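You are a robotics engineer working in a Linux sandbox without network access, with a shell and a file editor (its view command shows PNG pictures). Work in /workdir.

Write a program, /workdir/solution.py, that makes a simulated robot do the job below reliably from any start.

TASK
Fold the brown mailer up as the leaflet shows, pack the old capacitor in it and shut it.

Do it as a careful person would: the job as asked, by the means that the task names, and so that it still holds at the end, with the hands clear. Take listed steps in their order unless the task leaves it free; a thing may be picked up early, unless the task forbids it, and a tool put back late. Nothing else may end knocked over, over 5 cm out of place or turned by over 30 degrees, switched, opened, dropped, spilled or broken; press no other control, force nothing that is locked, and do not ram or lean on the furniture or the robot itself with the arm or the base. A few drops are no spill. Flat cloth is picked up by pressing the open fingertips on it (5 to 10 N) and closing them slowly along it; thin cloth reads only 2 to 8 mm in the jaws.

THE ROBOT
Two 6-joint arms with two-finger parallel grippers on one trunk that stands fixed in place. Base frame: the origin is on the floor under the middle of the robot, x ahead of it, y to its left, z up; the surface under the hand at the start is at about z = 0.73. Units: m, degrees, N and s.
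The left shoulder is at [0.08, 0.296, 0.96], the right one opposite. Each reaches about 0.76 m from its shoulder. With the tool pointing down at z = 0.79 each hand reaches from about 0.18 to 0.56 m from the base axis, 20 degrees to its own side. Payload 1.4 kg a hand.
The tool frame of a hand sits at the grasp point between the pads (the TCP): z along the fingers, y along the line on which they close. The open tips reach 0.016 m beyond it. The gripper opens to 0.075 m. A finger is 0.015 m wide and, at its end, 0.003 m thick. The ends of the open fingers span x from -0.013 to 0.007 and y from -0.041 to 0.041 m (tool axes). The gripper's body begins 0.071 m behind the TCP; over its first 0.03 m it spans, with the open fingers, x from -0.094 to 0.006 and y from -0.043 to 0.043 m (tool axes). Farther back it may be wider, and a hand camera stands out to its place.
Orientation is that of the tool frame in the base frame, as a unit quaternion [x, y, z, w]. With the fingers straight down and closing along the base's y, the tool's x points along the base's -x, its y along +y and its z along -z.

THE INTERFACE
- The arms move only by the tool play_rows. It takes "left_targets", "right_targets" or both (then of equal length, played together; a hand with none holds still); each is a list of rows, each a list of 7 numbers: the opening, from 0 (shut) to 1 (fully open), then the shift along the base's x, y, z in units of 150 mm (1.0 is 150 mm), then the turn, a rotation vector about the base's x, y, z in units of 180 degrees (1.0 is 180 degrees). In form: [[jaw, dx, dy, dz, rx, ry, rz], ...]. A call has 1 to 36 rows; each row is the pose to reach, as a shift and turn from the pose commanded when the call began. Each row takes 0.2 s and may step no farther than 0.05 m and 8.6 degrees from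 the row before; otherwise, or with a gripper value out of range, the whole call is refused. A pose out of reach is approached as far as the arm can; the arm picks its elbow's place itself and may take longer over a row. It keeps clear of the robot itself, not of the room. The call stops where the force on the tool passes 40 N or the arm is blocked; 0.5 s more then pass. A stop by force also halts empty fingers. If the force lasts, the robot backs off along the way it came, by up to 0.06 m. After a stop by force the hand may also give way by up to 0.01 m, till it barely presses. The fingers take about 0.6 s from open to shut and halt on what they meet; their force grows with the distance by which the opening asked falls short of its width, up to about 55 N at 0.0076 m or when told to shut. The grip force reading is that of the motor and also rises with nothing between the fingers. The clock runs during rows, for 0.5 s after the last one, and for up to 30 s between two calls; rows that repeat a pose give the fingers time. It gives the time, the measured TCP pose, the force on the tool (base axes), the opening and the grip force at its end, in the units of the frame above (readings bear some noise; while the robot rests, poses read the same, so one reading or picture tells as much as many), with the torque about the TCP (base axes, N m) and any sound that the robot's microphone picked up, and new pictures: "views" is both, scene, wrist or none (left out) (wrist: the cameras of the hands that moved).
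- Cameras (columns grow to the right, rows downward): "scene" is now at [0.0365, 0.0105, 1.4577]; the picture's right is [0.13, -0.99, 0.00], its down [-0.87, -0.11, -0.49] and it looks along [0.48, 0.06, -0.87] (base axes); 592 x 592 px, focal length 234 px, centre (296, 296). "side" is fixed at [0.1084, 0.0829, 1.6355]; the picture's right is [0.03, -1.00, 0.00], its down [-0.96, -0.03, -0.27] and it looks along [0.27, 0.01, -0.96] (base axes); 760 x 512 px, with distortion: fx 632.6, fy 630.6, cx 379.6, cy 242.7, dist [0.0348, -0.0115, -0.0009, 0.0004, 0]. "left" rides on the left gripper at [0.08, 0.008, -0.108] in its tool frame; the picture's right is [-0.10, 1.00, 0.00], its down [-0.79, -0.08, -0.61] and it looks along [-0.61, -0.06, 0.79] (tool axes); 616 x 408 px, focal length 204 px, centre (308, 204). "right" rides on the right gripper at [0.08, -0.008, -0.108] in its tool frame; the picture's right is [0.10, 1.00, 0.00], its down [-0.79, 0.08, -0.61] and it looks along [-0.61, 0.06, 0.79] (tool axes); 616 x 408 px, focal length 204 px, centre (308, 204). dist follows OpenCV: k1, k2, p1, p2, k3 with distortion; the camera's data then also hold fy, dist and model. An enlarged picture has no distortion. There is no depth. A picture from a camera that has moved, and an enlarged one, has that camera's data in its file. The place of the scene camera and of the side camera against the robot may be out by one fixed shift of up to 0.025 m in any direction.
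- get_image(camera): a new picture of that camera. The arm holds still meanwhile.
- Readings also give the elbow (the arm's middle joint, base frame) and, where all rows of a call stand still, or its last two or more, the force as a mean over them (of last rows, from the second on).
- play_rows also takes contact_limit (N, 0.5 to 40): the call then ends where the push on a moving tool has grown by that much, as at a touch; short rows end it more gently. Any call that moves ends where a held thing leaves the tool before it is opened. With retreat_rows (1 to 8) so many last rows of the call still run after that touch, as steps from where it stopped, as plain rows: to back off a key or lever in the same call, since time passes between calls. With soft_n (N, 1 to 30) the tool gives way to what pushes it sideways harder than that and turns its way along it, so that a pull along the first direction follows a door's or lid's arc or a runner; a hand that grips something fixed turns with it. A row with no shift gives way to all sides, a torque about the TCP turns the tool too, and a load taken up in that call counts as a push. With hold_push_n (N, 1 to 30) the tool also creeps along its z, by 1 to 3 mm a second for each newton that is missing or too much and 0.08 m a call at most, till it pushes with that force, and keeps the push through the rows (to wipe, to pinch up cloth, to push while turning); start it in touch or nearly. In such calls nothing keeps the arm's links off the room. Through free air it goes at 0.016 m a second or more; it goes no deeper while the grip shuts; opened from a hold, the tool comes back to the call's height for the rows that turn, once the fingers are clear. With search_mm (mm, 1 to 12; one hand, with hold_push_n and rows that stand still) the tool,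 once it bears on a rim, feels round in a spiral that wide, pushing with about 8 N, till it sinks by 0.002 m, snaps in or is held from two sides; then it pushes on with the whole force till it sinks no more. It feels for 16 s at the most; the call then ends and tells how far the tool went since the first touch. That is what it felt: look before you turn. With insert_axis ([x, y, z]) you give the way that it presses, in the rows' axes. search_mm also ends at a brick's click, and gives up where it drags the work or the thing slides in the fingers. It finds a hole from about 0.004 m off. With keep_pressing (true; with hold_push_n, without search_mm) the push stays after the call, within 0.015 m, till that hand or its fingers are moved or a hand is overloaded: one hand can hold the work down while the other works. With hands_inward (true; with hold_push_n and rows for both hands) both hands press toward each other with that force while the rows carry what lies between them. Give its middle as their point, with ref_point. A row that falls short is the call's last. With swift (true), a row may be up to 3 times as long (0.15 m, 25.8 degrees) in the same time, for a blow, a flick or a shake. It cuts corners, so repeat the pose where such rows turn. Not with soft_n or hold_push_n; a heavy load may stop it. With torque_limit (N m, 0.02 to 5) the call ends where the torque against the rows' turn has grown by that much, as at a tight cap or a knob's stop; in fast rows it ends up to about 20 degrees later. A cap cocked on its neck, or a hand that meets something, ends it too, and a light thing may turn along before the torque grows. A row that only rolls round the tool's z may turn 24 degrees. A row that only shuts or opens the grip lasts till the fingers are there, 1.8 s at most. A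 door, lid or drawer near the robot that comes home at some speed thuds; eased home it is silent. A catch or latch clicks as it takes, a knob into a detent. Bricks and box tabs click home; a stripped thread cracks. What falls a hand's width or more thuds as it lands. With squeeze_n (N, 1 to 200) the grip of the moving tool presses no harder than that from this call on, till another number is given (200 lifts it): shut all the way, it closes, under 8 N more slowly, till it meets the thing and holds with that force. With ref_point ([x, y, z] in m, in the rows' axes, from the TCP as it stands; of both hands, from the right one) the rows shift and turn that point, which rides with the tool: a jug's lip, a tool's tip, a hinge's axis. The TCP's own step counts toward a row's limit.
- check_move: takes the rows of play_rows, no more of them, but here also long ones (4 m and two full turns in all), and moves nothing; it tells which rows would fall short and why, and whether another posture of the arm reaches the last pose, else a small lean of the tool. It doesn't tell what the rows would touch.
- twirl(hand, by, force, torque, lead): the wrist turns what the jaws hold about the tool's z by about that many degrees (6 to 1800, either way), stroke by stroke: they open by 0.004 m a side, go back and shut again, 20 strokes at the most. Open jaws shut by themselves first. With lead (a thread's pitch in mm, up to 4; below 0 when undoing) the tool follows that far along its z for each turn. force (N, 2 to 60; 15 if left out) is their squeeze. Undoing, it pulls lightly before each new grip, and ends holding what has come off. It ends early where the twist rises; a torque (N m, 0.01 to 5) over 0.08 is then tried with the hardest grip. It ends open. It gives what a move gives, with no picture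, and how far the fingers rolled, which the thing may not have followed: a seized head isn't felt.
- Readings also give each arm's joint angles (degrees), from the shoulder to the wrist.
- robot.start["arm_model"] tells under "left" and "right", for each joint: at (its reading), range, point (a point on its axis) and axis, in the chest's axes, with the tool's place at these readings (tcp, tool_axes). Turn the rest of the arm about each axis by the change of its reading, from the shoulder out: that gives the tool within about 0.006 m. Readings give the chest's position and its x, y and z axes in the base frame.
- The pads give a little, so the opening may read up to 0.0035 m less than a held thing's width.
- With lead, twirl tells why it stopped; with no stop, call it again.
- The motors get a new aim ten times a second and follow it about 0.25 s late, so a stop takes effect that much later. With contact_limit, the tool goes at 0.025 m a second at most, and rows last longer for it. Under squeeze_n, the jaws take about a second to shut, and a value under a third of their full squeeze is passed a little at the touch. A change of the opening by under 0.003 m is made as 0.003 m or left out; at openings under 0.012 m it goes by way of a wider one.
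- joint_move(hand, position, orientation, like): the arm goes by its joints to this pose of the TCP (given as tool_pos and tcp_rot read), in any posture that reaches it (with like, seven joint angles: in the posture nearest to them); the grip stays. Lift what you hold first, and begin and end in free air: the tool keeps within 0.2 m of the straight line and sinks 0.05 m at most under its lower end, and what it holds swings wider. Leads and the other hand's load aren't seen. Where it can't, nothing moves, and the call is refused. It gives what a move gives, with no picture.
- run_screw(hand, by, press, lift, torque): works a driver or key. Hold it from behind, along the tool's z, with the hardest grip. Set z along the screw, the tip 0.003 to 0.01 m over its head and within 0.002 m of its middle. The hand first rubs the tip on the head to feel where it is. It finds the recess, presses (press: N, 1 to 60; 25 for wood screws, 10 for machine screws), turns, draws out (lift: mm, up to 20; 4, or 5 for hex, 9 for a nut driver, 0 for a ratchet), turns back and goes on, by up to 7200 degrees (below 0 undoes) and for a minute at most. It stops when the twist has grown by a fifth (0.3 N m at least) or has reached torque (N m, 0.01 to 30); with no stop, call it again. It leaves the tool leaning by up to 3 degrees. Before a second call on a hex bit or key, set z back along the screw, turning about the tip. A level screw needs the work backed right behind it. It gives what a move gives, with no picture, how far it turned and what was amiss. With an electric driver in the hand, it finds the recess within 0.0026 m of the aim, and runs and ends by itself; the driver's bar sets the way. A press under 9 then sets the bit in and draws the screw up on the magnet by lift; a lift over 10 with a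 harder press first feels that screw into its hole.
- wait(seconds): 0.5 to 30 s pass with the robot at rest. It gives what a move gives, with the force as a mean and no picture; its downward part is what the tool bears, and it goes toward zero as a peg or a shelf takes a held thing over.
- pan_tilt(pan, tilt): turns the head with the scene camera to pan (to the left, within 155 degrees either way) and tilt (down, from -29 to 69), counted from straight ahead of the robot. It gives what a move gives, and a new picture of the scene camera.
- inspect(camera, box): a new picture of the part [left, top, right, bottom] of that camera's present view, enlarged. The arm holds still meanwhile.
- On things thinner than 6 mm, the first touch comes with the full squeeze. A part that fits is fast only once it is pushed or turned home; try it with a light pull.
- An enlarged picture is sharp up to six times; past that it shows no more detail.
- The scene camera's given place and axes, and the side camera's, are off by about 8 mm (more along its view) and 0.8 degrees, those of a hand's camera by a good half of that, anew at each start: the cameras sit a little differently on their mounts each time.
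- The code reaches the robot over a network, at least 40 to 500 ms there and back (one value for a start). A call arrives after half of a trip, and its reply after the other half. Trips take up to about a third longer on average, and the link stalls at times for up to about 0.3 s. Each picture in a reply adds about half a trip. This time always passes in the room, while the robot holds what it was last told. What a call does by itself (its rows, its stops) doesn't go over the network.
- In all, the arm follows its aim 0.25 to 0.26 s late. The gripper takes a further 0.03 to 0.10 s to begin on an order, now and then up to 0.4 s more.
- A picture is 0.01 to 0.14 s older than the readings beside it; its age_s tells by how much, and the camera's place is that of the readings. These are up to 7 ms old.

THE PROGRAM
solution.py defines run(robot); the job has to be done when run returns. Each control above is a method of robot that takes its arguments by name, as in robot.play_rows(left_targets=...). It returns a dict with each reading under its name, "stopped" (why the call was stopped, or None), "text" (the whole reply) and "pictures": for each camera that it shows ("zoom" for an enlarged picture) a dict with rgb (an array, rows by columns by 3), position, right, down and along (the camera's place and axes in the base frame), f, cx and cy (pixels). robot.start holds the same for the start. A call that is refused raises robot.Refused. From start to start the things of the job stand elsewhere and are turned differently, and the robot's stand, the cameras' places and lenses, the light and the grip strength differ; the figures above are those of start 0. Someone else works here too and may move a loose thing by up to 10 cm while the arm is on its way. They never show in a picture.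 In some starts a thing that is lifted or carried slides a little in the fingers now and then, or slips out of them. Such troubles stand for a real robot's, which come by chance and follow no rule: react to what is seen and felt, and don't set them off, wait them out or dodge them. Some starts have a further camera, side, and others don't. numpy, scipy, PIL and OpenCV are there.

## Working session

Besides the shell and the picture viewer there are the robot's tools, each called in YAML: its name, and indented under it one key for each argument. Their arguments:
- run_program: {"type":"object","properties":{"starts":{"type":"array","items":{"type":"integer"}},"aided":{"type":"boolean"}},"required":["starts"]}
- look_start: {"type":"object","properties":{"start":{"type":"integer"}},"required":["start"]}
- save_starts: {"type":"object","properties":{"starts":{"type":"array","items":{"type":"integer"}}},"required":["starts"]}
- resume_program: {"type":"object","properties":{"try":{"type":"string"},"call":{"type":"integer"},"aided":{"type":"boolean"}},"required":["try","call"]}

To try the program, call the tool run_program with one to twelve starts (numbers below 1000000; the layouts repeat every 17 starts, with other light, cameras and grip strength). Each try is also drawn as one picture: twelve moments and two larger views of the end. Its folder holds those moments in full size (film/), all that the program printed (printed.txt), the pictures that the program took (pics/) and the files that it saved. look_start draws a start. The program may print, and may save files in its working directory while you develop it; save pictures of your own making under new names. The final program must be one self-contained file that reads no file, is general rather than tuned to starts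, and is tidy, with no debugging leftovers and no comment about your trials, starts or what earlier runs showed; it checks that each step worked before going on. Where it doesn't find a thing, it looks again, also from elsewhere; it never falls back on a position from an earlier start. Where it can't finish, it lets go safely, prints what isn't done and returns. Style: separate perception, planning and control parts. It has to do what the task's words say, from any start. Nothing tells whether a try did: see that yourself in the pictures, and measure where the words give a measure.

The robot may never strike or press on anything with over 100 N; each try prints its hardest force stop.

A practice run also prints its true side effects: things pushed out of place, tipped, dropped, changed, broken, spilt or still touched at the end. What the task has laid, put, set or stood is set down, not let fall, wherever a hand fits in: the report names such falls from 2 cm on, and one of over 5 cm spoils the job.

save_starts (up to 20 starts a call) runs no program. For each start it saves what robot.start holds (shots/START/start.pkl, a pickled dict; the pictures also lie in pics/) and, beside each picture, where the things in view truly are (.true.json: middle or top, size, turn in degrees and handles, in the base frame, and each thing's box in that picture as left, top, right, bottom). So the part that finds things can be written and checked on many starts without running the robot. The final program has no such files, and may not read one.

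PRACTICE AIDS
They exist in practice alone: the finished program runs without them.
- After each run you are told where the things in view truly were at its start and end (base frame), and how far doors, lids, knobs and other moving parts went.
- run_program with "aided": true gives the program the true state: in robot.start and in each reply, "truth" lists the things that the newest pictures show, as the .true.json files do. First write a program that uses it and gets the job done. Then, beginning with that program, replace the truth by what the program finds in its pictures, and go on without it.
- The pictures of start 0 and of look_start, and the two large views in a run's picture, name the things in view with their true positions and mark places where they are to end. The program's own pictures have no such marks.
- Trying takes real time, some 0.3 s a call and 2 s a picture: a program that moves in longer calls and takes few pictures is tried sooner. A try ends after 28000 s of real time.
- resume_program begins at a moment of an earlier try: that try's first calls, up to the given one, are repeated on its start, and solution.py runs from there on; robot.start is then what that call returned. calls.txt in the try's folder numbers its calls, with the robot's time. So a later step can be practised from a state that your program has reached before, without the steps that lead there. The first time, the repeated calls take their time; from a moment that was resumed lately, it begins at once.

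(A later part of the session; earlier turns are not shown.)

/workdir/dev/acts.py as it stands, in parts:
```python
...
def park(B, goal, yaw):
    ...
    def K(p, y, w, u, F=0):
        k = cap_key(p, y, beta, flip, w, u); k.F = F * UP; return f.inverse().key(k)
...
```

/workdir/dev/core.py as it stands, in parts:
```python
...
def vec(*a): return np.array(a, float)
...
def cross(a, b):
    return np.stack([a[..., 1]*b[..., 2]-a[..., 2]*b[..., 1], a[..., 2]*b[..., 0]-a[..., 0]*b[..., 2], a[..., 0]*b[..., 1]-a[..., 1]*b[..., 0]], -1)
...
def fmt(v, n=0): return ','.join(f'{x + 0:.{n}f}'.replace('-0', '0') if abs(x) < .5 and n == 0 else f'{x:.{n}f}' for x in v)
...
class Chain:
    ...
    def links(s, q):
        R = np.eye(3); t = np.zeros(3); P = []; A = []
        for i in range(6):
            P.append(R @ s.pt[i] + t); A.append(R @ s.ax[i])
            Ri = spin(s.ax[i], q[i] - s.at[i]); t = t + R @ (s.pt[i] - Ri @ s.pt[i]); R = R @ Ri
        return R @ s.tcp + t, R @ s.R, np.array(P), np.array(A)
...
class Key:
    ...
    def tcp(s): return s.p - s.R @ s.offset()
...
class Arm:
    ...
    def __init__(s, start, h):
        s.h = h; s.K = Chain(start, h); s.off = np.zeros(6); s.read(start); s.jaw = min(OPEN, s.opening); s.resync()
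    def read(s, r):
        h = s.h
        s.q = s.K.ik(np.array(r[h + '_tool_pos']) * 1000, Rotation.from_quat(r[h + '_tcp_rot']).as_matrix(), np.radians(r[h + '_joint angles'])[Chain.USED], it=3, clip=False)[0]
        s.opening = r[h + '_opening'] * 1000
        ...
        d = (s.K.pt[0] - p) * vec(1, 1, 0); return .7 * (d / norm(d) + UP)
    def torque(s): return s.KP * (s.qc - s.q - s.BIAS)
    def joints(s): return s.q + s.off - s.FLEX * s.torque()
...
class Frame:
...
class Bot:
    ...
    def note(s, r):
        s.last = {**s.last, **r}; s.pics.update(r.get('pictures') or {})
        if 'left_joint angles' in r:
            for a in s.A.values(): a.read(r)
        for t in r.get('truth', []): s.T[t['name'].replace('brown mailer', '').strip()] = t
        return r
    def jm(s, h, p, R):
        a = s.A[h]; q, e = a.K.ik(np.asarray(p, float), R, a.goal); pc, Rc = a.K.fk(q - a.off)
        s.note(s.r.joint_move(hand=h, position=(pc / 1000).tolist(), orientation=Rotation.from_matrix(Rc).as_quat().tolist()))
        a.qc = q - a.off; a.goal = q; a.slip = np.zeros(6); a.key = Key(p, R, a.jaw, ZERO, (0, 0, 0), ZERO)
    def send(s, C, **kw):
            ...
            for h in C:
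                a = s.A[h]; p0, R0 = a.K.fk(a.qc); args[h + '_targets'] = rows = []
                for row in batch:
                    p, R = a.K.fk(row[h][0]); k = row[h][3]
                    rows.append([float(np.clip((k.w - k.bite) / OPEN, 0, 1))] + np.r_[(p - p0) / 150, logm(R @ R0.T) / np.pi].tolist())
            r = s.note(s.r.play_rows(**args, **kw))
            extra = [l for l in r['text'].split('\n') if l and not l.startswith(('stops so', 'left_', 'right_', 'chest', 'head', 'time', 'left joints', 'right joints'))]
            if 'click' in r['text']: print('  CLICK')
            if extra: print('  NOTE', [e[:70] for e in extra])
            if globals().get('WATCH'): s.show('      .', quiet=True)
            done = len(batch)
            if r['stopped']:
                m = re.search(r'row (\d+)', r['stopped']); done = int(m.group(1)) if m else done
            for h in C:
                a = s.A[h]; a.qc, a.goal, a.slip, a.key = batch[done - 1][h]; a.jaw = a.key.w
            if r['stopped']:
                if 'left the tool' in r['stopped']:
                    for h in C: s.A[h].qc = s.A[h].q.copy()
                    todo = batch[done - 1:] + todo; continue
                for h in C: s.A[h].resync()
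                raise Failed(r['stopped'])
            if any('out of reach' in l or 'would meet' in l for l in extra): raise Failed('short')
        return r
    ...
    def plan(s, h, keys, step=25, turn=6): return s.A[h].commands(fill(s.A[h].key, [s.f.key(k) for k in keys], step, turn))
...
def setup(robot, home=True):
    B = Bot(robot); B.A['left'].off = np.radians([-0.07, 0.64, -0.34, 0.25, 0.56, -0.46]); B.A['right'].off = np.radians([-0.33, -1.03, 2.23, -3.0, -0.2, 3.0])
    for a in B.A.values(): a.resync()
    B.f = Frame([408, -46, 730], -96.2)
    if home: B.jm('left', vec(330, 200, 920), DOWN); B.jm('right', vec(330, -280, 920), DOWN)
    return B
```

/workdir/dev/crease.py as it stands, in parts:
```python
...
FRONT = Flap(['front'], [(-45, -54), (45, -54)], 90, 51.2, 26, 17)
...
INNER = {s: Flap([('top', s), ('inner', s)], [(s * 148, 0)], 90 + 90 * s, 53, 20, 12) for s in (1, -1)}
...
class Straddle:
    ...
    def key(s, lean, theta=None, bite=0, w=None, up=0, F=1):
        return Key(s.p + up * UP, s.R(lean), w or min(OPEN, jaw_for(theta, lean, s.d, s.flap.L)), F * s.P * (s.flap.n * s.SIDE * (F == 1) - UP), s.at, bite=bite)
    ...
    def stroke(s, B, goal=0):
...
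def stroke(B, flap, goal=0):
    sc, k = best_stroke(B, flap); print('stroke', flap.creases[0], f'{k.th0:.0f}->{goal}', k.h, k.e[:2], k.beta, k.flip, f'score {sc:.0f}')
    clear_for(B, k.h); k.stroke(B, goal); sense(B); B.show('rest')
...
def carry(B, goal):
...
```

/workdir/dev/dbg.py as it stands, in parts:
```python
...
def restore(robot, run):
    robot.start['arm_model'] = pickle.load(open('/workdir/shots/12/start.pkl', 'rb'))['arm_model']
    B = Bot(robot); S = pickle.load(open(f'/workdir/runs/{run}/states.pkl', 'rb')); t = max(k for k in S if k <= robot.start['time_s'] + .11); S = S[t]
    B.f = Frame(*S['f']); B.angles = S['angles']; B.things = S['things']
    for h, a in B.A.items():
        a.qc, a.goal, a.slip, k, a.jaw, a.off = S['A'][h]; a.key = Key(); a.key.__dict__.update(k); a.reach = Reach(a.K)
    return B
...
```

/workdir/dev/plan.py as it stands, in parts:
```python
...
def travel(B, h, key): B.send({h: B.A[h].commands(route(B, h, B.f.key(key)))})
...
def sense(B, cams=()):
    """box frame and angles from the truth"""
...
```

```bash
cd /workdir && cat dev/ops.py dev/dbg.py dev/e1.py; cat mk.sh v.sh
```

```text
class Push:
    """one hand (hold) presses the box on the table, the other goes through the stages; a stage is a list of (key, box angles)"""
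    def __init__(s, hand, hold, angles): s.hand = hand; s.hold = hold; s.angles = angles; s.stages = {}
    def add(s, stage, key, state): s.stages.setdefault(stage, []).append((key, {**s.angles, **state}))
    def touch(s, stage, state, panel, spot, R, force=0., gap=0., back=0., up=0., face=1):
        key = touch({**s.angles, **state}, panel, spot, R, force, gap, face); key.p = key.p - back * R[:, 2] + up * UP
        key.p[2] = max(key.p[2], 4 - (FINGERS @ R.T)[:, 2].min()); s.add(stage, key, state); return key
def steps(a, b, size): return np.linspace(a, b, int(abs(b - a) / size) + 2)[1:]
def holder(pose, z, force, s=1):
    x, y, *tilt = pose; return press_key((s * x, y, z), blend([(0, *tilt)], 0, s), force)
HAND = {1: 'right', -1: 'left'}
TILTS = {
 'back': dict(knots=[(0, 325, 43, 33), (90, 310, 23, 36), (155, 300, 24, 33)], hold=(-135, -19, 305, -12, -46)),
 'back ear': dict(knots=[(0, 230, 32, -24), (90, 269, 29, -43), (150, 255, 24, -50)], hold=(-34, -7, 175, -32, -6)),
 'front ear': dict(knots=[(0, 346, 26, -16), (90, 232, 27, -31), (150, 193, 28, 7)], hold=(-48, 17, 276, -10, -36)),
 'side': dict(knots=[(0, 270, 32, -20), (90, 270, 24, -30), (180, 270, 26, -30)], hold=(-38, 2, 276, -15, -31)),
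 'wing': dict(knots=[(0, 267, 44, -4), (90, 275, 32, -33), (150, 276, 29, -54)], hold=(-30, -2, 197, -28, -40)),
 'tuck': dict(knots=[(0, 270, 11, -22), (45, 267, 10, -30), (72, 250, 5, -27)], hold=(-95, -27, 181, -40, -11))}
def raise_back(A, goal, T=TILTS['back']):
    """a fingertip under the tuck swings the lid up, slides down it onto the back wall and bends that over"""
    P = Push('right', holder(T['hold'], 3, 15), A); a = A['back']; rest = sprung(goal)
    def at(stage, t, lid, panel, y, force=0., slide=0., **kw):
        state = {'back': t, 'lid': lid, 'tuck': A['tuck'] + 3.3 * force * (panel == 'tuck')}; k = P.touch(stage, state, panel, (-45, y), blend(T['knots'], t), force, **kw)
        k.F = k.F - slide * force * placements({**A, **state})[panel][0][:, 1]; return k
    out = lifted(at('push', a, A['lid'], 'tuck', 242), 24, Y)
    P.add('in', lifted(out, 60, UP), {}); P.add('in', lifted(out, 8, UP), {}); P.add('in', out, {})
    for t in [a] + list(steps(a, max(a + 5, 62), 12)): at('push', t, min(14, A['lid'] + t - a), 'tuck', 242, 2.3 * min(1, .5 + (t - a) / 30))
    for t, lid, y, force in ((76, 12, 206, 3), (88, 9, 165, 3.4), (100, 8, 135, 4), (112, 5, 114, 5.3)): at('push', max(a + 5, t), lid, 'lid', y, force, .55)
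    for t, y, force, slide in ((124, 99, 7, .55), (140, 97, 9, .2)): at('push', t, 3, 'back', y, force, slide)
    for t, force in ((152, 12), (160, 16), (goal, 20), (goal, 22)): at('crease', t, min(3, 152 - t), 'back', 97, force)
    for t in steps(goal, rest + 8, 20): at('out', t, 3, 'back', 97, 7 * (t - rest) / (goal - rest))
    at('out', rest, 4, 'back', 96, gap=18); at('out', rest, 4, 'back', 96, gap=25, back=70)
    return P
def flap_push(A, name, goal, T=None):
    """a fingertip swings an ear or a wing round its upright crease"""
    kind, s = name; T = T or TILTS[kind]; a = A[name]; rest = sprung(goal) + 3
    spot, force, give, z = {'back ear': ((128, 79), 2, 0, 3), 'front ear': ((128, -79), 2, 0, 3), 'wing': ((114, 166), 4, 12, 35)}[kind]
    P = Push(HAND[s], holder(T['hold'], z, 12, s), A)
    def at(stage, t, load=0., **kw):
        P.touch(stage, {name: t, 'lid': A['lid'] + give * load * cosd(t)}, name, (s * spot[0], spot[1]), blend(T['knots'], t, s), force * load, **kw)
    at('in', a, gap=12, back=65); at('in', a, gap=12); at('in', a)
    for t in steps(a, goal, 15): at('push', t, min(1, .4 + (t - a) / 40))
    for t in steps(goal, rest, 20): at('out', t, .8 * (t - rest) / (goal - rest))
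    at('out', rest, gap=12); at('out', rest, gap=12, back=65)
    return P
def nudge(A, wall, s=1):
    """a fingertip sets a wall upright: the front wall itself, the back wall by a wing of the lid"""
    P = Push(HAND[s], side_hold(s), A); a = min(A[wall], 85)
    panel, spot, force, R = (('wing', s), (s * 108, 166), 1.5, aim(90 + s * 177, s * 44, -4)) if wall == 'back' else ('front', (s * 62, -94), 3, aim(90 + s * 250, s * 32, -18))
    def at(stage, t, force=0., **kw): P.touch(stage, {wall: t}, panel, spot, R, force, **kw)
    at('in', a - 8, gap=10, back=65); at('in', a - 8, gap=10); at('push', a); at('push', (a + 96) / 2, force * .7); at('push', 96, force); at('push', 96, force)
    at('out', 90); at('out', 88, gap=15); at('out', 88, gap=15, back=65)
    return P
SIDE=dict(hold=(-23, -8, 275, -32, -19),tilt=-30,y=-11)
def side_hold(s): return holder(SIDE['hold'], 3, 16, s)
def side_names(s): return [(n, s) for n in ('outer', 'top', 'inner')]
def across(s, lean, roll=0., tilt=-28): return Ry(s * lean) @ aim(270 + s * roll, 0, tilt)
def raise_side(A, s):
    """the jaws take the curled inner wall and stand the outer wall up by it"""
    P = Push(HAND[s], side_hold(s), A); outer, top, inner = side_names(s); a = A[outer]; curl = A[top] + A[inner]; first = max(55, a + curl + 15)
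    def at(stage, o, slope, force=0., w=0.):
        state = {outer: o, inner: slope - o - A[top]}; Q, t = placements({**A, **state})[inner]
        key = Key(t + Q @ vec(s * 176, -8, 0), across(s, 90 - slope, 0, -20), w, force * vec(-s * sind(o), 0, cosd(o)), TIP, ZERO); P.add(stage, key, state); return key
    Q, t = placements(A)[inner]; edge = t + Q @ vec(s * 204, -8, 0); R = across(s, 90 - first, 0, -20)
    low = vec(edge[0] + s * 10, -8, max(6, edge[2] - 22)); ready = Key(low + OPEN / 2 * vec(-s * sind(first), 0, cosd(first)), R, OPEN, ZERO, TIP, ZERO)
    for up in (70, 10, 0): P.add('in', lifted(ready, up, UP), {})
    for _ in range(3): at('pinch', a, first)
    for o in steps(a, 93, 15): at('push', o, first + (100 - first) * (o - a) / (93 - a), 2.6)
    at('out', 70, (150 + curl) / 2, 1); at('out', 50, 50 + curl); P.add('out', lifted(at('out', 50, 50 + curl, w=30), 55), {outer: 48})
    return P
class RollSide(Push):
    """the inner finger rolls the side over the ears and holds it there, while the outer finger swings onto the ridge and presses the tabs home"""
    W = 50.; R = 30; CREASE = vec(91, 0, 58)
    def __init__(s, A, side):
        super().__init__(HAND[side], side_hold(side), A); s.s = side; outer, top, inner = s.names = side_names(side)
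        s.at = (6, -side * np.sign(across(side, 0)[0, 1]), 16); a = A[outer]; curl = A[inner]; firm = curl + .7 * min(curl * .67 + 11, 35)
        def at(stage, o, t, i, lean, force=0., **kw):
            k = s.touch(stage, {outer: o, top: t, inner: i}, inner, (side * (151 + s.R), SIDE['y'] + 5), across(side, lean), force, **kw)
            k.w = s.W; k.at = (0,) + s.at[1:]
        for gap, back in ((10, 50), (10, 0), (2, 0)): at('in', a, A[top], curl, 26, gap=gap, back=back)
        for o in steps(a, 90, 15): u = (o - a) / (90 - a); at('push', o, A[top] + 7 * u, curl + (firm - curl) * u, 26, u * 3.3)
        for i in steps(firm, max(90, firm + 5), 12): at('roll', 90, A[top] + 10, i, 22, 4.2)
        for slope in (205, 222, 240): s.add('wipe', s.wipe(slope, 6), {outer: 90, top: 15, inner: slope - 105})
        for x, z, lean, w in ((76, 33, 3, 22), (81, 31, 0, 15), (81, 31, 0, 15), (81, 31, 0, 15), (83, 31, -6, 12), (85, 31, -12, 10), (85, 31, -16, 10)):
            s.add('squeeze', Key(vec(side * x, SIDE['y'], z), across(side, lean, 0, SIDE['tilt']), w, -5 * UP, s.at, ZERO, w), {outer: 90, top: 50, inner: 125})
        for w in (12, 20, 35, 50): s.add('open', s.against(85, 37, w, -16), {})
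        s.finish(85, 35)
    def against(s, x, z, w, lean, roll=0.): return Key(vec(s.s * x, SIDE['y'], z), across(s.s, lean, roll, SIDE['tilt']), w, vec(7 * s.s, 0, 1), s.at, ZERO)
    def wipe(s, slope, force):
        along = vec(cosd(slope), 0, sind(slope)); normal = cross(along, Y); u = np.clip((slope - 190) / 50, 0, 1); m = vec(s.s, 1, 1)
        p = s.CREASE + s.R * along - 1.5 * normal + SIDE['y'] * Y
        return Key(p * m, across(s.s, 20 - 15 * u, 0, -28 + u * (SIDE['tilt'] + 28)), s.W, (force * normal + 1.5 * (1 - u) * along) * m, s.at, ZERO)
    def finish(s, x, z):
        """the last stages, for the inner fingertip resting on the wall at x, z"""
        for stage in ('turn', 'press', 'out'): s.stages.pop(stage, None)
        shut = dict(zip(s.names, (90, 90, 90))); tip = (6, -s.at[1], 16); w = np.clip((63 - z) / sind(-SIDE['tilt']), 44, 64)
        turn = np.degrees(np.arccos((91.5 - min(x, 85) + .1 * (63 - z)) / w))
        for u in (0, .33, .67, 1): last = s.against(x, z, w, -12 + 6 * u, turn * u); s.add('turn', last, shut)
        spot = last.point(tip); lever = last.p - spot
        for z, side, force in ((59, 7, 2), (57, 5, 10), (55, 3, 20), (54, 2.5, 23), (54, 2, 26), (54, 3, 29), (54, 1.5, 30)):
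            F = side * s.s * X; s.add('press', Key(vec(*spot[:2], z), last.R, w, F - force * UP, tip, cross(lever, F)), shut)
        for x, z in ((0, 54), (-8, 64), (-8, 125)): s.add('out', Key(vec(spot[0] + s.s * x, spot[1] - .5 * (z - 54), z), last.R, w, ZERO, tip, ZERO), shut)
def tuck_in(A, T=TILTS['tuck']):
    """a fingertip on the tuck brings the lid down and steers the tuck in behind the front wall"""
    P = Push('right', holder(T['hold'], 54, 16), A); a, b = A['lid'], A['tuck']
    def at(stage, lid, tuck, force=0., **kw):
        k = P.touch(stage, {'lid': lid, 'tuck': tuck}, 'tuck', (10, 241), blend(T['knots'], lid), force, **kw)
        if tuck > 75: k.F = force * vec(0, sind(lid), -cosd(lid))
    at('in', a, b, gap=12, back=50); at('in', a, b, gap=12); at('in', a, b)
    for lid, tuck, force in ((a + 12, b + 6, 2), (35, b + 14, 3.5), (48, 80, 6.5), (53, 96, 9), (56, 112, 10.5)): at('push', max(a, lid), max(b, tuck), force)
    for lid, tuck in ((62, 112), (68, 108), (73, 103)): at('enter', lid, tuck, 9.5)
    at('out', 73, 100, 0, gap=4); at('out', 73, 100, 0, gap=4, back=70)
    return P
def hold_on(B, h, key):
    light = Key(key.p - 2 * UP, key.R, key.w, ZERO, key.at)
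    travel(B, h, lifted(key, 90)); B.go(h, lifted(key, 8), lifted(key, 3), light, key, step=15)
def let_go(B, h):
    key = B.A[h].key; B.send({h: B.A[h].commands(fill(key, [lifted(key, 0), lifted(key, 90)]))})
def check(B, P):
    h = P.hand; o = HANDS[h == 'left']; out = {}
    for name, stage in P.stages.items():
        keys = [k for k, _ in stage]; q, m, C = loaded(B.A[h].reach, keys, B.f)
        out[name] = fmt([m.min(), room_gap(C)[0].min(), min(hand_gap((box_cloud(a) - k.tcp()) @ k.R, k.w, 34).min() for k, a in stage), arms_gap(C, loaded(B.A[o].reach, [P.hold], B.f)[2]).min()])
    print('   check', out, 'hold', fmt([hand_gap((np.vstack([box_cloud(a) for st in P.stages.values() for _, a in st]) - P.hold.tcp()) @ P.hold.R, 0, 20).min()]))
def shut_jaws(B, h, most=8):
    for _ in range(5):
        if B.A[h].opening < most: return
        B.note(B.r.wait(seconds=.5))
def perform(B, P, tag='', each=0, held=False, keep=False):
    h = P.hand; o = HANDS[h == 'left']; check(B, P)
    if not held: home(B, h); hold_on(B, o, P.hold)
    travel(B, h, P.stages['in'][0][0])
    for name in sorted(P.stages, key=lambda n: n != 'in'):
        if name == 'turn':
            up = 37
            for _ in range(4):
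                z = B.tip(h, P.at)[2]
                if z > 33.5: break
                up += 39 - z; B.go(h, P.against(85, up, 50, -16)); B.show('   up', h)
        if name == 'turn': p = B.tip(h, P.at); P.finish(abs(p[0]), p[2])
        keys = [k for k, _ in P.stages[name]]; n = 1 if name in ('press', 'crease') else each if each and name not in ('in', 'out') else len(keys)
        for i in range(0, len(keys), n):
            if name == 'out' and globals().get('SNAP'): SNAP(B)
            r = B.go(h, *keys[i:i + n], step=12, **({'squeeze_n': {'pinch': 20, 'squeeze': 50}[name]} if name in ('pinch', 'squeeze') else {}))
            if i + n < len(keys): B.show(f'   {i + n}', h, quiet=True)
            if name == 'press' and 'click' in r['text']: break
        if name == 'pinch': shut_jaws(B, h)
        if name in ('in', 'push'): B.settle(h)
        if name not in ('in', 'out'): B.show(f' {tag} {name}', h)
    B.angles = P.stages['out'][-1][1]
    if not keep: home(B, h)
    if o and not keep: let_go(B, o); home(B, o)
    sense(B); B.show(tag + ' done')
STATES = {}
_note = Bot.note
def remember(B):
    STATES[round(B.last['time_s'], 1)] = dict(f=(B.f.t, B.f.yaw), angles=dict(getattr(B, 'angles', {})), things=getattr(B, 'things', None),
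        A={h: (a.qc, a.goal, a.slip, dict(a.key.__dict__), a.jaw, a.off) for h, a in B.A.items()})
    pickle.dump(STATES, open('states.pkl', 'wb'))
_send = Bot.send
def send(B, C, **kw):
    try: return _send(B, C, **kw)
    finally: remember(B)
Bot.send = send
def restore(robot, run):
    robot.start['arm_model'] = pickle.load(open('/workdir/shots/12/start.pkl', 'rb'))['arm_model']
    B = Bot(robot); S = pickle.load(open(f'/workdir/runs/{run}/states.pkl', 'rb')); t = max(k for k in S if k <= robot.start['time_s'] + .11); S = S[t]
    B.f = Frame(*S['f']); B.angles = S['angles']; B.things = S['things']
    for h, a in B.A.items():
        a.qc, a.goal, a.slip, k, a.jaw, a.off = S['A'][h]; a.key = Key(); a.key.__dict__.update(k); a.reach = Reach(a.K)
    return B
def allangles(B, *names): print('     ', ' '.join(f"{''.join(w[0] for w in n.split())}={t['now']:.1f}" for n, t in sorted(B.T.items()) if 'now' in t and (not names or any(m in n for m in names))))
def zoom(B, cam, c, size):
    pic = B.note(B.r.get_image(camera=cam))['pictures'][cam]; P = B.f.out(c); u = project(pic, P); w = size * pic['f'] / norm(P - np.array(pic['position']) * 1000)
    H, W = pic['rgb'].shape[:2]; box = [int(max(0, u[0] - w)), int(max(0, u[1] - w)), int(min(W, u[0] + w)), int(min(H, u[1] + w))]
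    if box[2] - box[0] > 8 and box[3] - box[1] > 8: B.note(B.r.inspect(camera=cam, box=box))
def run(robot):
    B=setup(robot)
    park(B,vec(330,-370),0)
    for s in (1,-1): stroke(B,INNER[s])
    carry(B,Frame([410,50,730],-150))
    for goal in (140,140,140,155,155):
        if B.angles['front']<86: stroke(B,FRONT,goal)
    stroke(B,TUCK)
    perform(B,raise_back(B.angles,164),'back'); need(B.angles['back']>70,'back')
    carry(B,Frame([420,0,730],-90)); need(abs(B.f.yaw+90)<8,'carry')
    for s in (-1,1):
        for e in ('back ear','front ear'): perform(B,flap_push(B.angles,(e,s),152),e)
    perform(B,nudge(B.angles,'front'),'nf',keep=True); perform(B,nudge(B.angles,'back'),'nb',0,True,True)
    for s in (1,-1):
        perform(B,raise_side(B.angles,s),'raise',0,s==1,True)
        perform(B,RollSide(B.angles,s),'roll',0,True); need(B.angles['top',s]>80,'side')
    B.look(170); pack(B); B.look(170)
    for s in (1,-1): perform(B,flap_push(B.angles,('wing',s),152),'wing',3)
    B.look(170)
#!/bin/bash
cd /workdir; for f in "$@"; do cat dev/$f.py; done > solution.py
#!/bin/bash
# v.sh cols scale idx...   montage of the newest run's pictures (idx into sorted non-start pictures)
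cd /workdir; rm -f tmp/a.png; python3 - "$@" <<'P'
import sys,glob,os;sys.path.insert(0,'tmp');from mont import mont
d=os.environ.get('RUN') or sorted(glob.glob('runs/*'),key=os.path.getmtime)[-1]
F=[f for f in sorted(glob.glob(d+'/pics/*.png'),key=lambda f:int(os.path.basename(f).split('_')[0])) if '/000_' not in f]
print(d,len(F))
I=[int(a) for a in sys.argv[3:]] or range(len(F))
mont([F[i] for i in I],'tmp/a.png',int(sys.argv[1]),float(sys.argv[2]))
P
```

```bash
cd /workdir && cat tmp/chk.py | head -40; ./mk.sh core box plan crease push acts ops dbg e1; wc solution.py
```

```text
exec(open('/workdir/tmp/opt.py').read()); exec(open('/workdir/dev/ops.py').read())
def both(**k): return {(n.replace('_',' '),s):v for n,v in k.items() for s in (1,-1)}
B.f=Frame([416,11,730],-89)
A={**FLAT,'front':87,'back':92,'tuck':21,**both(back_ear=-40,front_ear=-40,inner=23)}
for e in ('back ear','front ear'): check(B,flap_push(A,(e,1),152)); check(B,flap_push(A,(e,-1),152))
A={**FLAT,'front':75,'back':75,'tuck':21,**both(back_ear=82,front_ear=86,inner=23)}
check(B,nudge(A,'front')); check(B,nudge(A,'back'))
A.update(front=90,back=90,**{}); A.update(both(outer=90,top=90,inner=90))
for s in (1,-1): check(B,flap_push(A,('wing',s),152))
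  751  8401 53894 solution.py
```

run_program:
  starts: [12]
  aided: true

```text
start 12: the program crashed; ended at 268 s after 121 calls; force stops 0; side effects: return box left side is still touched; picture: runs/059_start12/film.png
truly, at the start (base frame, m): brown mailer middle [0.408, -0.046, 0.731], turned -96.0 degrees; old capacitor middle [0.505, -0.298, 0.746], turned -76.0 degrees; brown mailer inside top [0.412, -0.046, 0.733], turned -96.0 degrees; brown mailer left front ear middle [0.343, 0.076, 0.731], turned to -0.0 degrees (shut 90.0, open 0.0); brown mailer left outer wall middle [0.421, 0.073, 0.731], turned to -0.0 degrees (shut 90.0, open 0.0); brown mailer front wall middle [0.329, -0.037, 0.731], turned to 0.0 degrees (shut 90.0, open 0.0); brown mailer left wall top middle [0.424, 0.101, 0.731], turned to 0.0 degrees (shut 90.0, open 0.0); brown mailer left inner wall middle [0.427, 0.129, 0.731], turned to 0.0 degrees (shut 90.0, open 0.0); brown mailer left back ear middle [0.498, 0.059, 0.731], turned to 0.0 degrees (shut 90.0, open 0.0); brown mailer right inner wall middle [0.389, -0.221, 0.731], turned to 0.0 degrees (shut 90.0, open 0.0); brown mailer right front ear middle [0.318, -0.15, 0.731], turned to -0.0 degrees (shut 90.0, open 0.0); brown mailer right wall top middle [0.392, -0.193, 0.731], turned to 0.0 degrees (shut 90.0, open 0.0); brown mailer back wall middle [0.487, -0.054, 0.731], turned to -0.0 degrees (shut 90.0, open 0.0); brown mailer right outer wall middle [0.395, -0.164, 0.731], turned to -0.0 degrees (shut 90.0, open 0.0); brown mailer right back ear middle [0.473, -0.167, 0.731], turned to 0.0 degrees (shut 90.0, open 0.0); brown mailer left lid wing middle [0.577, 0.037, 0.731], turned to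 0.0 degrees (shut 90.0, open 0.0)
truly, at the end (base frame, m): brown mailer middle [0.435, 0.018, 0.732], turned -143.0 degrees; old capacitor middle [0.33, -0.373, 0.746], turned 0.0 degrees; brown mailer inside top [0.438, 0.015, 0.733], turned -143.0 degrees; brown mailer left wall top middle [0.553, 0.107, 0.731], turned to 0.4 degrees (shut 90.0, open 0.0); brown mailer left outer wall middle [0.53, 0.089, 0.731], turned to -0.0 degrees (shut 90.0, open 0.0); brown mailer left inner wall middle [0.575, 0.122, 0.741], turned to 21.4 degrees (shut 90.0, open 0.0); brown mailer left front ear middle [0.48, 0.147, 0.74], turned to 0.0 degrees (shut 90.0, open 0.0); brown mailer left back ear middle [0.573, 0.023, 0.732], turned to 0.0 degrees (shut 90.0, open 0.0); brown mailer front wall middle [0.389, 0.08, 0.74], turned to 20.8 degrees (shut 90.0, open 0.0); brown mailer back wall middle [0.483, -0.046, 0.732], turned to -0.0 degrees (shut 90.0, open 0.0); brown mailer left lid wing middle [0.611, -0.049, 0.732], turned to 0.0 degrees (shut 90.0, open 0.0); brown mailer lid middle [0.53, -0.108, 0.732], turned to 0.0 degrees (shut 90.0, open 0.0); leaflet middle [0.764, 0.195, 0.863], turned -77.0 degrees; brown mailer right front ear middle [0.298, 0.011, 0.74], turned to 0.0 degrees (shut 90.0, open 0.0); brown mailer right outer wall middle [0.34, -0.054, 0.732], turned to 0.8 degrees (shut 90.0, open 0.0); brown mailer right back ear middle [0.391, -0.113, 0.732], turned to 0.1 degrees (shut 90.0, open 0.0)
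truly, parts that move: brown mailer left front ear turns from 90 (shut) to 0 (open) degrees: -0 at the start, -0 to 0.2 on the way, 0 at the end; brown mailer left outer wall turns from 90 (shut) to 0 (open) degrees: -0 at the start, -0.1 to 0.5 on the way, -0 at the end; brown mailer front wall turns from 90 (shut) to 0 (open) degrees: 0 at the start, 0 to 130.7 on the way, 20.8 at the end; brown mailer left wall top turns from 90 (shut) to 0 (open) degrees: 0 at the start, 0 to 13.3 on the way, 0.4 at the end; brown mailer left inner wall turns from 90 (shut) to 0 (open) degrees: 0 at the start, 0 to 48.1 on the way, 21.4 at the end; brown mailer left back ear turns from 90 (shut) to 0 (open) degrees: 0 at the start, 0 to 0 on the way, 0 at the end; brown mailer right inner wall turns from 90 (shut) to 0 (open) degrees: 0 at the start, 0 to 81.5 on the way, 41.2 at the end; brown mailer right front ear turns from 90 (shut) to 0 (open) degrees: -0 at the start, -0 to 0.1 on the way, 0 at the end
 right [148.   0.] -10 1 score 11
rest | riw=23 @45
stroke ('top', -1) 0->0 left [-148.    0.] 30 -1 score 10
rest | liw=22 @70
stroke ('top', 1) 23->0 right [148.   0.] -20 1 score 11
rest | riw=41 @96
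carry ('top', 1) right [148.   0.] 0 1 score 12
carried [ 4. -7.  0.] 0 | rwt=7 @117
stroke front 0->140 right [ 45. -54.] 20 -1 score 8
rest | fw=24 @143
stroke front 24->140 right [ 45. -54.] 20 -1 score 8
  NOTE ['stopped in row 4 (right hand): the held thing left the tool; the comma']
  NOTE ['stopped in row 1 (right hand): the held thing left the tool; the comma']
rest | fw=47 @168
stroke front 47->140 right [ 45. -54.] 20 -1 score 11
  NOTE ['stopped in row 10 (right hand): the held thing left the tool; the comm']
rest | fw=73 @191
stroke front 73->155 right [ 45. -54.] 20 -1 score 11
   press 14 p 45,-20,14 e 0,-3,-9 F 2,9,-7 w 18 | fw=24 box -7,14,1 y5 t0 @204
   press 18 p 43,-13,8 e -2,2,-11 F 2,8,-9 w 9 |  box -7,14,1 y5 t0 @205
   press 22 p 45,-11,6 e 0,2,-9 F 1,7,-16 w 8 |  box -7,14,1 y5 t0 @206
   press 24 p 46,-12,4 e 1,1,-9 F 0,6,-20 w 8 |  box -7,14,1 y5 t0 @207
rest |  @214
stroke front 24->155 right [ 45. -54.] 20 -1 score 7
rest | fw=21 @235
stroke tuck 0->0 right [ 25.  209.8] -20 1 score 2
rest |  @257
   check {'push': '-14,27,5,110', 'in': '-9,27,25,315', 'crease': '3,36,22,102', 'out': '0,47,19,107'} hold 1
Traceback (most recent call last):
  File "solution.py", line 741, in run
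    perform(B,raise_back(B.angles,164),'back'); need(B.angles['back']>70,'back')
    ~~~~~~~^^^^^^^^^^^^^^^^^^^^^^^^^^^^^^^^^^^
  File "solution.py", line 688, in perform
    travel(B, h, P.stages['in'][0][0])
    ~~~~~~^^^^^^^^^^^^^^^^^^^^^^^^^^^^
  File "solution.py", line 363, in travel
    def travel(B, h, key): B.send({h: B.A[h].commands(route(B, h, B.f.key(key)))})
                                                      ~~~~~^^^^^^^^^^^^^^^^^^^^
  File "solution.py", line 352, in route
    end = joints(key.tcp(), key.R); need(end, f'the {h} hand cannot reach {key.p.round()}')
                                    ~~~~^^^^^^^^^^^^^^^^^^^^^^^^^^^^^^^^^^^^^^^^^^^^^^^^^^^
  File "solution.py", line 308, in need
    if not ok: raise Failed(what)
               ^^^^^^^^^^^^^^^^^^
<run_path>.Failed: the right hand cannot reach [ 632. -168.  798.]
```

```bash
cd /workdir && ls runs/059_start12 && sed -n 55,85p runs/059_start12/calls.txt | cut -c1-260
```

```text
calls.txt
film
film.png
pics
printed.txt
solution.py
states.pkl
55 117.3 s get_image
56 121.9 s play_rows
57 126.3 s play_rows
58 128.4 s play_rows
59 130.9 s play_rows
60 132.8 s play_rows
61 135.0 s play_rows
62 139.8 s play_rows
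63 141.4 s play_rows
64 142.7 s wait
65 143.0 s get_image
66 144.2 s play_rows
67 148.6 s play_rows
68 150.4 s play_rows
69 152.4 s play_rows
70 153.9 s play_rows
71 156.9 s play_rows
72 158.3 s play_rows
73 160.7 s play_rows
74 165.5 s play_rows
75 167.1 s play_rows
76 168.5 s wait
77 168.8 s get_image
78 170.0 s play_rows
79 174.4 s play_rows
80 177.9 s play_rows
81 181.4 s play_rows
82 183.6 s play_rows
83 188.1 s play_rows
84 189.7 s play_rows
85 191.0 s wait
```

```bash
cd /workdir && cat > dev/e2.py <<'E'
def lead_from(a, r):
    p, R, P, A = a.K.links(a.q); h = a.h
    return -((cross(A, p - P) @ np.array(r[h + '_wrist_force'])) / 1000 + A @ np.array(r[h + '_ft_torque'])) / a.KP
def run(robot):
    B=restore(robot,'059_start12'); a=B.A['right']
    pr=robot.play_rows
    def play(**kw):
        r=pr(**kw)
        if r['stopped']: print(r['stopped'])
        return r
    robot.play_rows=play
    sd=Bot.send
    def send(B,C,**kw):
        r=sd(B,C,**kw); print(fmt(np.degrees(a.qc-a.q),1),'|',fmt(np.degrees(lead_from(a,r)),1)); return r
    Bot.send=send
    stroke(B,FRONT,140)
    r=B.note(robot.wait(seconds=1)); print(fmt(np.degrees(a.qc-a.q),1),'|',fmt(np.degrees(lead_from(a,r)),1))
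    B.jm('right',a.key.tcp(),a.key.R); r=B.last;print(fmt(np.degrees(a.qc-a.q),1),'|',fmt(np.degrees(lead_from(a,r)),1))
    r=B.note(robot.wait(seconds=1)); print(fmt(np.degrees(a.qc-a.q),1),'|',fmt(np.degrees(lead_from(a,r)),1))
E
./mk.sh core box plan crease push acts ops dbg e2
```

```text
(no output)
```

resume_program:
  try: "059_start12"
  call: 65
  aided: true

```text
start 12: the program ran to its end; ended at 169 s after 13 calls; force stops 0; side effects: none; picture: runs/060_start12/film.png
truly, at the start (base frame, m): brown mailer middle [0.408, -0.046, 0.731], turned -96.0 degrees; old capacitor middle [0.505, -0.298, 0.746], turned -76.0 degrees; brown mailer inside top [0.412, -0.046, 0.733], turned -96.0 degrees; brown mailer left front ear middle [0.343, 0.076, 0.731], turned to -0.0 degrees (shut 90.0, open 0.0); brown mailer left outer wall middle [0.421, 0.073, 0.731], turned to -0.0 degrees (shut 90.0, open 0.0); brown mailer front wall middle [0.329, -0.037, 0.731], turned to 0.0 degrees (shut 90.0, open 0.0); brown mailer left wall top middle [0.424, 0.101, 0.731], turned to 0.0 degrees (shut 90.0, open 0.0); brown mailer left inner wall middle [0.427, 0.129, 0.731], turned to 0.0 degrees (shut 90.0, open 0.0); brown mailer left back ear middle [0.498, 0.059, 0.731], turned to 0.0 degrees (shut 90.0, open 0.0); brown mailer right inner wall middle [0.389, -0.221, 0.731], turned to 0.0 degrees (shut 90.0, open 0.0); brown mailer right front ear middle [0.318, -0.15, 0.731], turned to -0.0 degrees (shut 90.0, open 0.0); brown mailer right wall top middle [0.392, -0.193, 0.731], turned to 0.0 degrees (shut 90.0, open 0.0); brown mailer back wall middle [0.487, -0.054, 0.731], turned to -0.0 degrees (shut 90.0, open 0.0); brown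 mailer right outer wall middle [0.395, -0.164, 0.731], turned to -0.0 degrees (shut 90.0, open 0.0); brown mailer right back ear middle [0.473, -0.167, 0.731], turned to 0.0 degrees (shut 90.0, open 0.0); brown mailer left lid wing middle [0.577, 0.037, 0.731], turned to 0.0 degrees (shut 90.0, open 0.0)
truly, at the end (base frame, m): brown mailer middle [0.415, 0.043, 0.732], turned -150.0 degrees; old capacitor middle [0.33, -0.373, 0.746], turned 0.0 degrees; brown mailer inside top [0.417, 0.04, 0.733], turned -150.0 degrees; brown mailer front wall middle [0.377, 0.107, 0.747], turned to 37.7 degrees (shut 90.0, open 0.0); brown mailer right front ear middle [0.28, 0.049, 0.746], turned to 0.1 degrees (shut 90.0, open 0.0); brown mailer right outer wall middle [0.312, -0.017, 0.732], turned to 0.0 degrees (shut 90.0, open 0.0); brown mailer right wall top middle [0.287, -0.031, 0.732], turned to 6.7 degrees (shut 90.0, open 0.0); brown mailer right inner wall middle [0.269, -0.041, 0.751], turned to 41.3 degrees (shut 90.0, open 0.0); brown mailer left front ear middle [0.476, 0.163, 0.746], turned to 0.0 degrees (shut 90.0, open 0.0); brown mailer back wall middle [0.455, -0.026, 0.731], turned to -0.0 degrees (shut 90.0, open 0.0); brown mailer right back ear middle [0.356, -0.081, 0.732], turned to 0.1 degrees (shut 90.0, open 0.0); brown mailer left outer wall middle [0.518, 0.103, 0.732], turned to 0.0 degrees (shut 90.0, open 0.0); brown mailer left wall top middle [0.543, 0.117, 0.732], turned to 0.4 degrees (shut 90.0, open 0.0); brown mailer left back ear middle [0.552, 0.032, 0.732], turned to 0.0 degrees (shut 90.0, open 0.0); brown mailer left inner wall middle [0.565, 0.131, 0.741], turned to 21.5 degrees (shut 90.0, open 0.0); brown mailer lid middle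 [0.494, -0.093, 0.732], turned to 0.0 degrees (shut 90.0, open 0.0)
truly, parts that move: brown mailer left front ear turns from 90 (shut) to 0 (open) degrees: -0 at the start, -0 to -0 on the way, 0 at the end; brown mailer left outer wall turns from 90 (shut) to 0 (open) degrees: -0 at the start, -0.1 to -0 on the way, 0 at the end; brown mailer front wall turns from 90 (shut) to 0 (open) degrees: 0 at the start, 0 to 76.5 on the way, 37.7 at the end; brown mailer left wall top turns from 90 (shut) to 0 (open) degrees: 0 at the start, 0 to 13.3 on the way, 0.4 at the end; brown mailer left inner wall turns from 90 (shut) to 0 (open) degrees: 0 at the start, 0 to 48.1 on the way, 21.5 at the end; brown mailer left back ear turns from 90 (shut) to 0 (open) degrees: 0 at the start, 0 to 0 on the way, 0 at the end; brown mailer right inner wall turns from 90 (shut) to 0 (open) degrees: 0 at the start, 0 to 81.5 on the way, 41.3 at the end; brown mailer right front ear turns from 90 (shut) to 0 (open) degrees: -0 at the start, -0 to 0.1 on the way, 0.1 at the end
stroke front 0->140 right [ 45. -54.] 20 -1 score 8
0.1,1.0,-0.7,0.9,0.3,0.2 | 0.3,-1.0,-2.4,-14.3,-0.2,1.1
-0.5,8.5,4.7,5.5,-0.1,0.5 | -0.8,8.3,4.8,6.1,0.5,0.0
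-1.0,8.7,4.6,5.1,-0.4,-0.2 | -0.7,8.4,4.9,6.9,0.2,0.0
-1.8,8.0,5.4,9.2,5.1,-2.3 | -1.7,8.0,5.1,9.9,6.2,-2.6
-2.2,7.9,5.0,11.1,10.2,-3.0 | -2.0,7.8,5.1,12.1,10.9,-3.1
-2.2,8.7,5.4,9.8,16.2,-4.3 | -1.9,9.2,5.4,12.0,16.8,-4.0
0.5,1.5,-0.6,0.6,0.4,0.0 | 0.5,-0.4,-1.4,-8.6,-0.7,0.6
0.5,-1.3,-0.3,0.1,0.5,0.2 | -0.1,-1.1,-1.1,-3.6,0.4,0.2
rest | fw=38 liw=22 riw=41 rwt=7 @164
0.5,-1.3,-0.2,0.0,0.5,0.2 | 0.3,-0.7,-0.5,-0.5,-0.8,0.4
0.2,-0.2,0.3,0.0,0.0,-0.3 | -0.1,-0.5,-0.9,-4.9,0.4,0.3
0.2,-0.2,0.3,-0.0,0.0,-0.3 | 0.1,0.1,0.2,0.9,-0.2,-0.5
```

```bash
cd /workdir && python3 - <<'E'
import re
s=open('dev/core.py').read()
s=s.replace("""    def torque(s): return""","""    def lead(s, r):
        \"\"\"how far the joints' aim lies ahead of them, told by the motors' force reading\"\"\"
        p, R, P, A = s.K.links(s.q)
        return -(cross(A, p - P) @ r[s.h + '_wrist_force'] / 1000 + A @ r[s.h + '_ft_torque']) / s.KP
    def torque(s): return""")
s=s.replace("""s.off = np.zeros(6); s.read(start);""","""s.off = np.zeros(6); s.adrift = False; s.read(start);""")
s=s.replace("""orientation=Rotation.from_matrix(Rc).as_quat().tolist()))
        a.qc""","""orientation=Rotation.from_matrix(Rc).as_quat().tolist(), like=np.insert(np.degrees(q - a.off), 2, 0).tolist()))
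        a.adrift = False; a.qc""")
s=s.replace("""                    for h in C: s.A[h].qc = s.A[h].q.copy()
""","""                    r = s.note(s.r.wait(seconds=.5))
                    for h in C: a = s.A[h]; a.qc = a.q + a.lead(r); a.adrift = True
""")
s=s.replace("""if extra: print('  NOTE', [e[:70] for e in extra])""","""if extra: print('  NOTE', [e[:70] if 'left the tool' not in e else 'lt' for e in extra])""")
open('dev/core.py','w').write(s)
s=open('dev/plan.py').read()
s=s.replace("""def travel(B, h, key): B.send(""","""def travel(B, h, key):
    if B.A[h].adrift: B.jm(h, B.A[h].key.tcp(), B.A[h].key.R)
    B.send(""")
open('dev/plan.py','w').write(s)
s=open('dev/e1.py').read()
s=s.replace("""    B=setup(robot)
    park(B,vec(330,-370),0)
    for s in (1,-1): stroke(B,INNER[s])
    carry(B,Frame([410,50,730],-150))
    for goal in (140,140,140,155,155):""","""    B=restore(robot,'059_start12'); sense(B)
    for goal in (140,140,155,155):""")
open('dev/e2.py','w').write(s)
E
./mk.sh core box plan crease push acts ops dbg e2
```

```text
(no output)
```

resume_program:
  try: "059_start12"
  call: 65
  aided: true

```text
start 12: the program crashed; ended at 620 s after 212 calls; force stops 0; side effects: none; picture: runs/061_start12/film.png
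truly, at the start (base frame, m): brown mailer middle [0.408, -0.046, 0.731], turned -96.0 degrees; old capacitor middle [0.505, -0.298, 0.746], turned -76.0 degrees; brown mailer inside top [0.412, -0.046, 0.733], turned -96.0 degrees; brown mailer left front ear middle [0.343, 0.076, 0.731], turned to -0.0 degrees (shut 90.0, open 0.0); brown mailer left outer wall middle [0.421, 0.073, 0.731], turned to -0.0 degrees (shut 90.0, open 0.0); brown mailer front wall middle [0.329, -0.037, 0.731], turned to 0.0 degrees (shut 90.0, open 0.0); brown mailer left wall top middle [0.424, 0.101, 0.731], turned to 0.0 degrees (shut 90.0, open 0.0); brown mailer left inner wall middle [0.427, 0.129, 0.731], turned to 0.0 degrees (shut 90.0, open 0.0); brown mailer left back ear middle [0.498, 0.059, 0.731], turned to 0.0 degrees (shut 90.0, open 0.0); brown mailer right inner wall middle [0.389, -0.221, 0.731], turned to 0.0 degrees (shut 90.0, open 0.0); brown mailer right front ear middle [0.318, -0.15, 0.731], turned to -0.0 degrees (shut 90.0, open 0.0); brown mailer right wall top middle [0.392, -0.193, 0.731], turned to 0.0 degrees (shut 90.0, open 0.0); brown mailer back wall middle [0.487, -0.054, 0.731], turned to -0.0 degrees (shut 90.0, open 0.0); brown mailer right outer wall middle [0.395, -0.164, 0.731], turned to -0.0 degrees (shut 90.0, open 0.0); brown mailer right back ear middle [0.473, -0.167, 0.731], turned to 0.0 degrees (shut 90.0, open 0.0); brown mailer left lid wing middle [0.577, 0.037, 0.731], turned to 0.0 degrees (shut 90.0, open 0.0)
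truly, at the end (base frame, m): brown mailer middle [0.402, 0.029, 0.731], turned -92.0 degrees; old capacitor middle [0.33, -0.373, 0.746], turned 0.0 degrees; brown mailer inside top [0.406, 0.028, 0.733], turned -92.0 degrees; brown mailer left inner wall middle [0.408, 0.203, 0.742], turned to 21.0 degrees (shut 90.0, open 0.0); brown mailer left lid wing middle [0.468, 0.127, 0.836], turned to -1.4 degrees (shut 90.0, open 0.0); brown mailer left wall top middle [0.407, 0.176, 0.732], turned to 0.3 degrees (shut 90.0, open 0.0); brown mailer left front ear middle [0.375, 0.121, 0.755], turned to 85.0 degrees (shut 90.0, open 0.0); brown mailer left outer wall middle [0.406, 0.147, 0.732], turned to 0.7 degrees (shut 90.0, open 0.0); brown mailer right wall top middle [0.398, -0.096, 0.775], turned to 41.3 degrees (shut 90.0, open 0.0); brown mailer right lid wing middle [0.457, -0.073, 0.836], turned to 13.5 degrees (shut 90.0, open 0.0); brown mailer right inner wall middle [0.399, -0.071, 0.785], turned to 72.0 degrees (shut 90.0, open 0.0); brown mailer left back ear middle [0.475, 0.135, 0.755], turned to -35.8 degrees (shut 90.0, open 0.0); brown mailer tuck flap middle [0.453, 0.027, 0.903], turned to 48.6 degrees (shut 90.0, open 0.0); brown mailer right outer wall middle [0.399, -0.081, 0.752], turned to 52.0 degrees (shut 90.0, open 0.0); brown mailer right front ear middle [0.369, -0.061, 0.755], turned to 89.0 degrees (shut 90.0, open 0.0); brown mailer front wall middle [0.349, 0.03, 0.757], turned to 91.6 degrees (shut 90.0, open 0.0)
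truly, parts that move: brown mailer left front ear turns from 90 (shut) to 0 (open) degrees: -0 at the start, -74.8 to 154.9 on the way, 85 at the end; brown mailer left outer wall turns from 90 (shut) to 0 (open) degrees: -0 at the start, -0 to 4.9 on the way, 0.7 at the end; brown mailer front wall turns from 90 (shut) to 0 (open) degrees: 0 at the start, 0 to 162 on the way, 91.6 at the end; brown mailer left wall top turns from 90 (shut) to 0 (open) degrees: 0 at the start, 0 to 0.4 on the way, 0.3 at the end; brown mailer left inner wall turns from 90 (shut) to 0 (open) degrees: 0 at the start, 0 to 21.5 on the way, 21 at the end; brown mailer left back ear turns from 90 (shut) to 0 (open) degrees: 0 at the start, -66.1 to 0.2 on the way, -35.8 at the end; brown mailer right inner wall turns from 90 (shut) to 0 (open) degrees: 0 at the start, 0 to 126.7 on the way, 72 at the end; brown mailer right front ear turns from 90 (shut) to 0 (open) degrees: -0 at the start, -74.8 to 163.5 on the way, 89 at the end
back ear done | rbe=87 @469
   check {'in': '27,69,17,101', 'push': '15,63,9,53', 'out': '23,63,10,70'} hold 9
 front ear push p 56,-34,29 e -3,0,0 F 1,0,1 | rfe=155 @495
front ear done | rfe=89 @513
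   check {'in': '30,65,18,82', 'push': '39,71,11,73', 'out': '32,72,12,75'} hold 4
 nf push p 62,-55,43 e 0,1,1 F -1,3,-2 | fw=92 @528
nf done |  @532
   check {'in': '13,133,10,178', 'push': '20,143,5,162', 'out': '23,146,6,163'} hold -10
 nb push p 109,50,112 e 1,1,-1 F -1,-4,1 | bw=86 l=4 rlw=33 @544
nb done | l=1 rlw=14 @548
   check {'in': '42,93,19,192', 'pinch': '41,81,2,190', 'push': '26,101,-7,75', 'out': '30,141,-8,95'} hold 1
 raise pinch p 162,-9,24 e 0,-1,-1 F -1,0,-2 w 2 | riw=51 row=2 rwt=9 @558
 raise push p 111,2,92 e 25,10,8 F -13,-1,-3 w 3 | lbe=-36 low=4 l=-0 riw=31 row=61 rwt=7 box -6,5,8 y3 t4 @565
raise done | low=1 riw=36 row=35 @570
   check {'in': '31,94,6,207', 'push': '37,105,11,120', 'roll': '41,93,3,110', 'wipe': '36,81,5,94', 'squeeze': '28,80,5,48', 'open': '27,86,11,51', 'turn': '28,90,-4,13', 'press': '5,92,4,11', 'out': '40,92,4,9'} hold 2
 roll push p 65,-8,68 e 1,-2,-4 F -1,0,-1 w 50 | rbe=89 riw=63 row=89 rwt=14 @581
 roll roll p 73,-8,46 e 11,-2,-10 F -2,1,-6 w 50 | riw=110 row=80 rwt=17 @583
 roll wipe p 71,-11,43 e -3,0,10 F 3,3,-11 w 50 | riw=114 rwt=14 @585
 roll squeeze p 87,-11,36 e 2,0,5 F 0,0,-3 w 12 | riw=126 row=91 rwt=49 @587
 roll open p 86,-10,33 e 1,1,-4 F 7,-1,2 w 50 | rwt=47 box 1,-1,1 y-0 t0 @589
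   up p 87,-12,38 e 2,-1,-5 F 7,-2,4 w 50 | rwt=46 box 1,-1,1 y-0 t0 @590
 roll turn p 86,-10,41 e -1,1,3 F 7,0,0 w 50 | rwt=42 box 1,-1,1 y-0 t0 @594
   2 p 90,32,59 e -4,0,2 F 5,0,-10 w 50 | riw=120 rwt=51 box 1,-1,1 y-0 t0 @597
   3 p 92,31,58 e -2,-1,3 F 3,0,-21 w 51 | riw=100 rwt=73 box 1,-1,1 y-0 t0 @598
 roll press p 94,32,57 e 0,0,3 F 1,1,-31 w 51 |  box 1,-1,1 y-0 t0 @602
roll done | rbe=86 riw=72 row=52 rwt=41 tf=49 @620
Traceback (most recent call last):
  File "solution.py", line 752, in run
    perform(B,RollSide(B.angles,s),'roll',0,True); need(B.angles['top',s]>80,'side')
                                                   ~~~~^^^^^^^^^^^^^^^^^^^^^^^^^^^^^
  File "solution.py", line 313, in need
    if not ok: raise Failed(what)
               ^^^^^^^^^^^^^^^^^^
<run_path>.Failed: side
```

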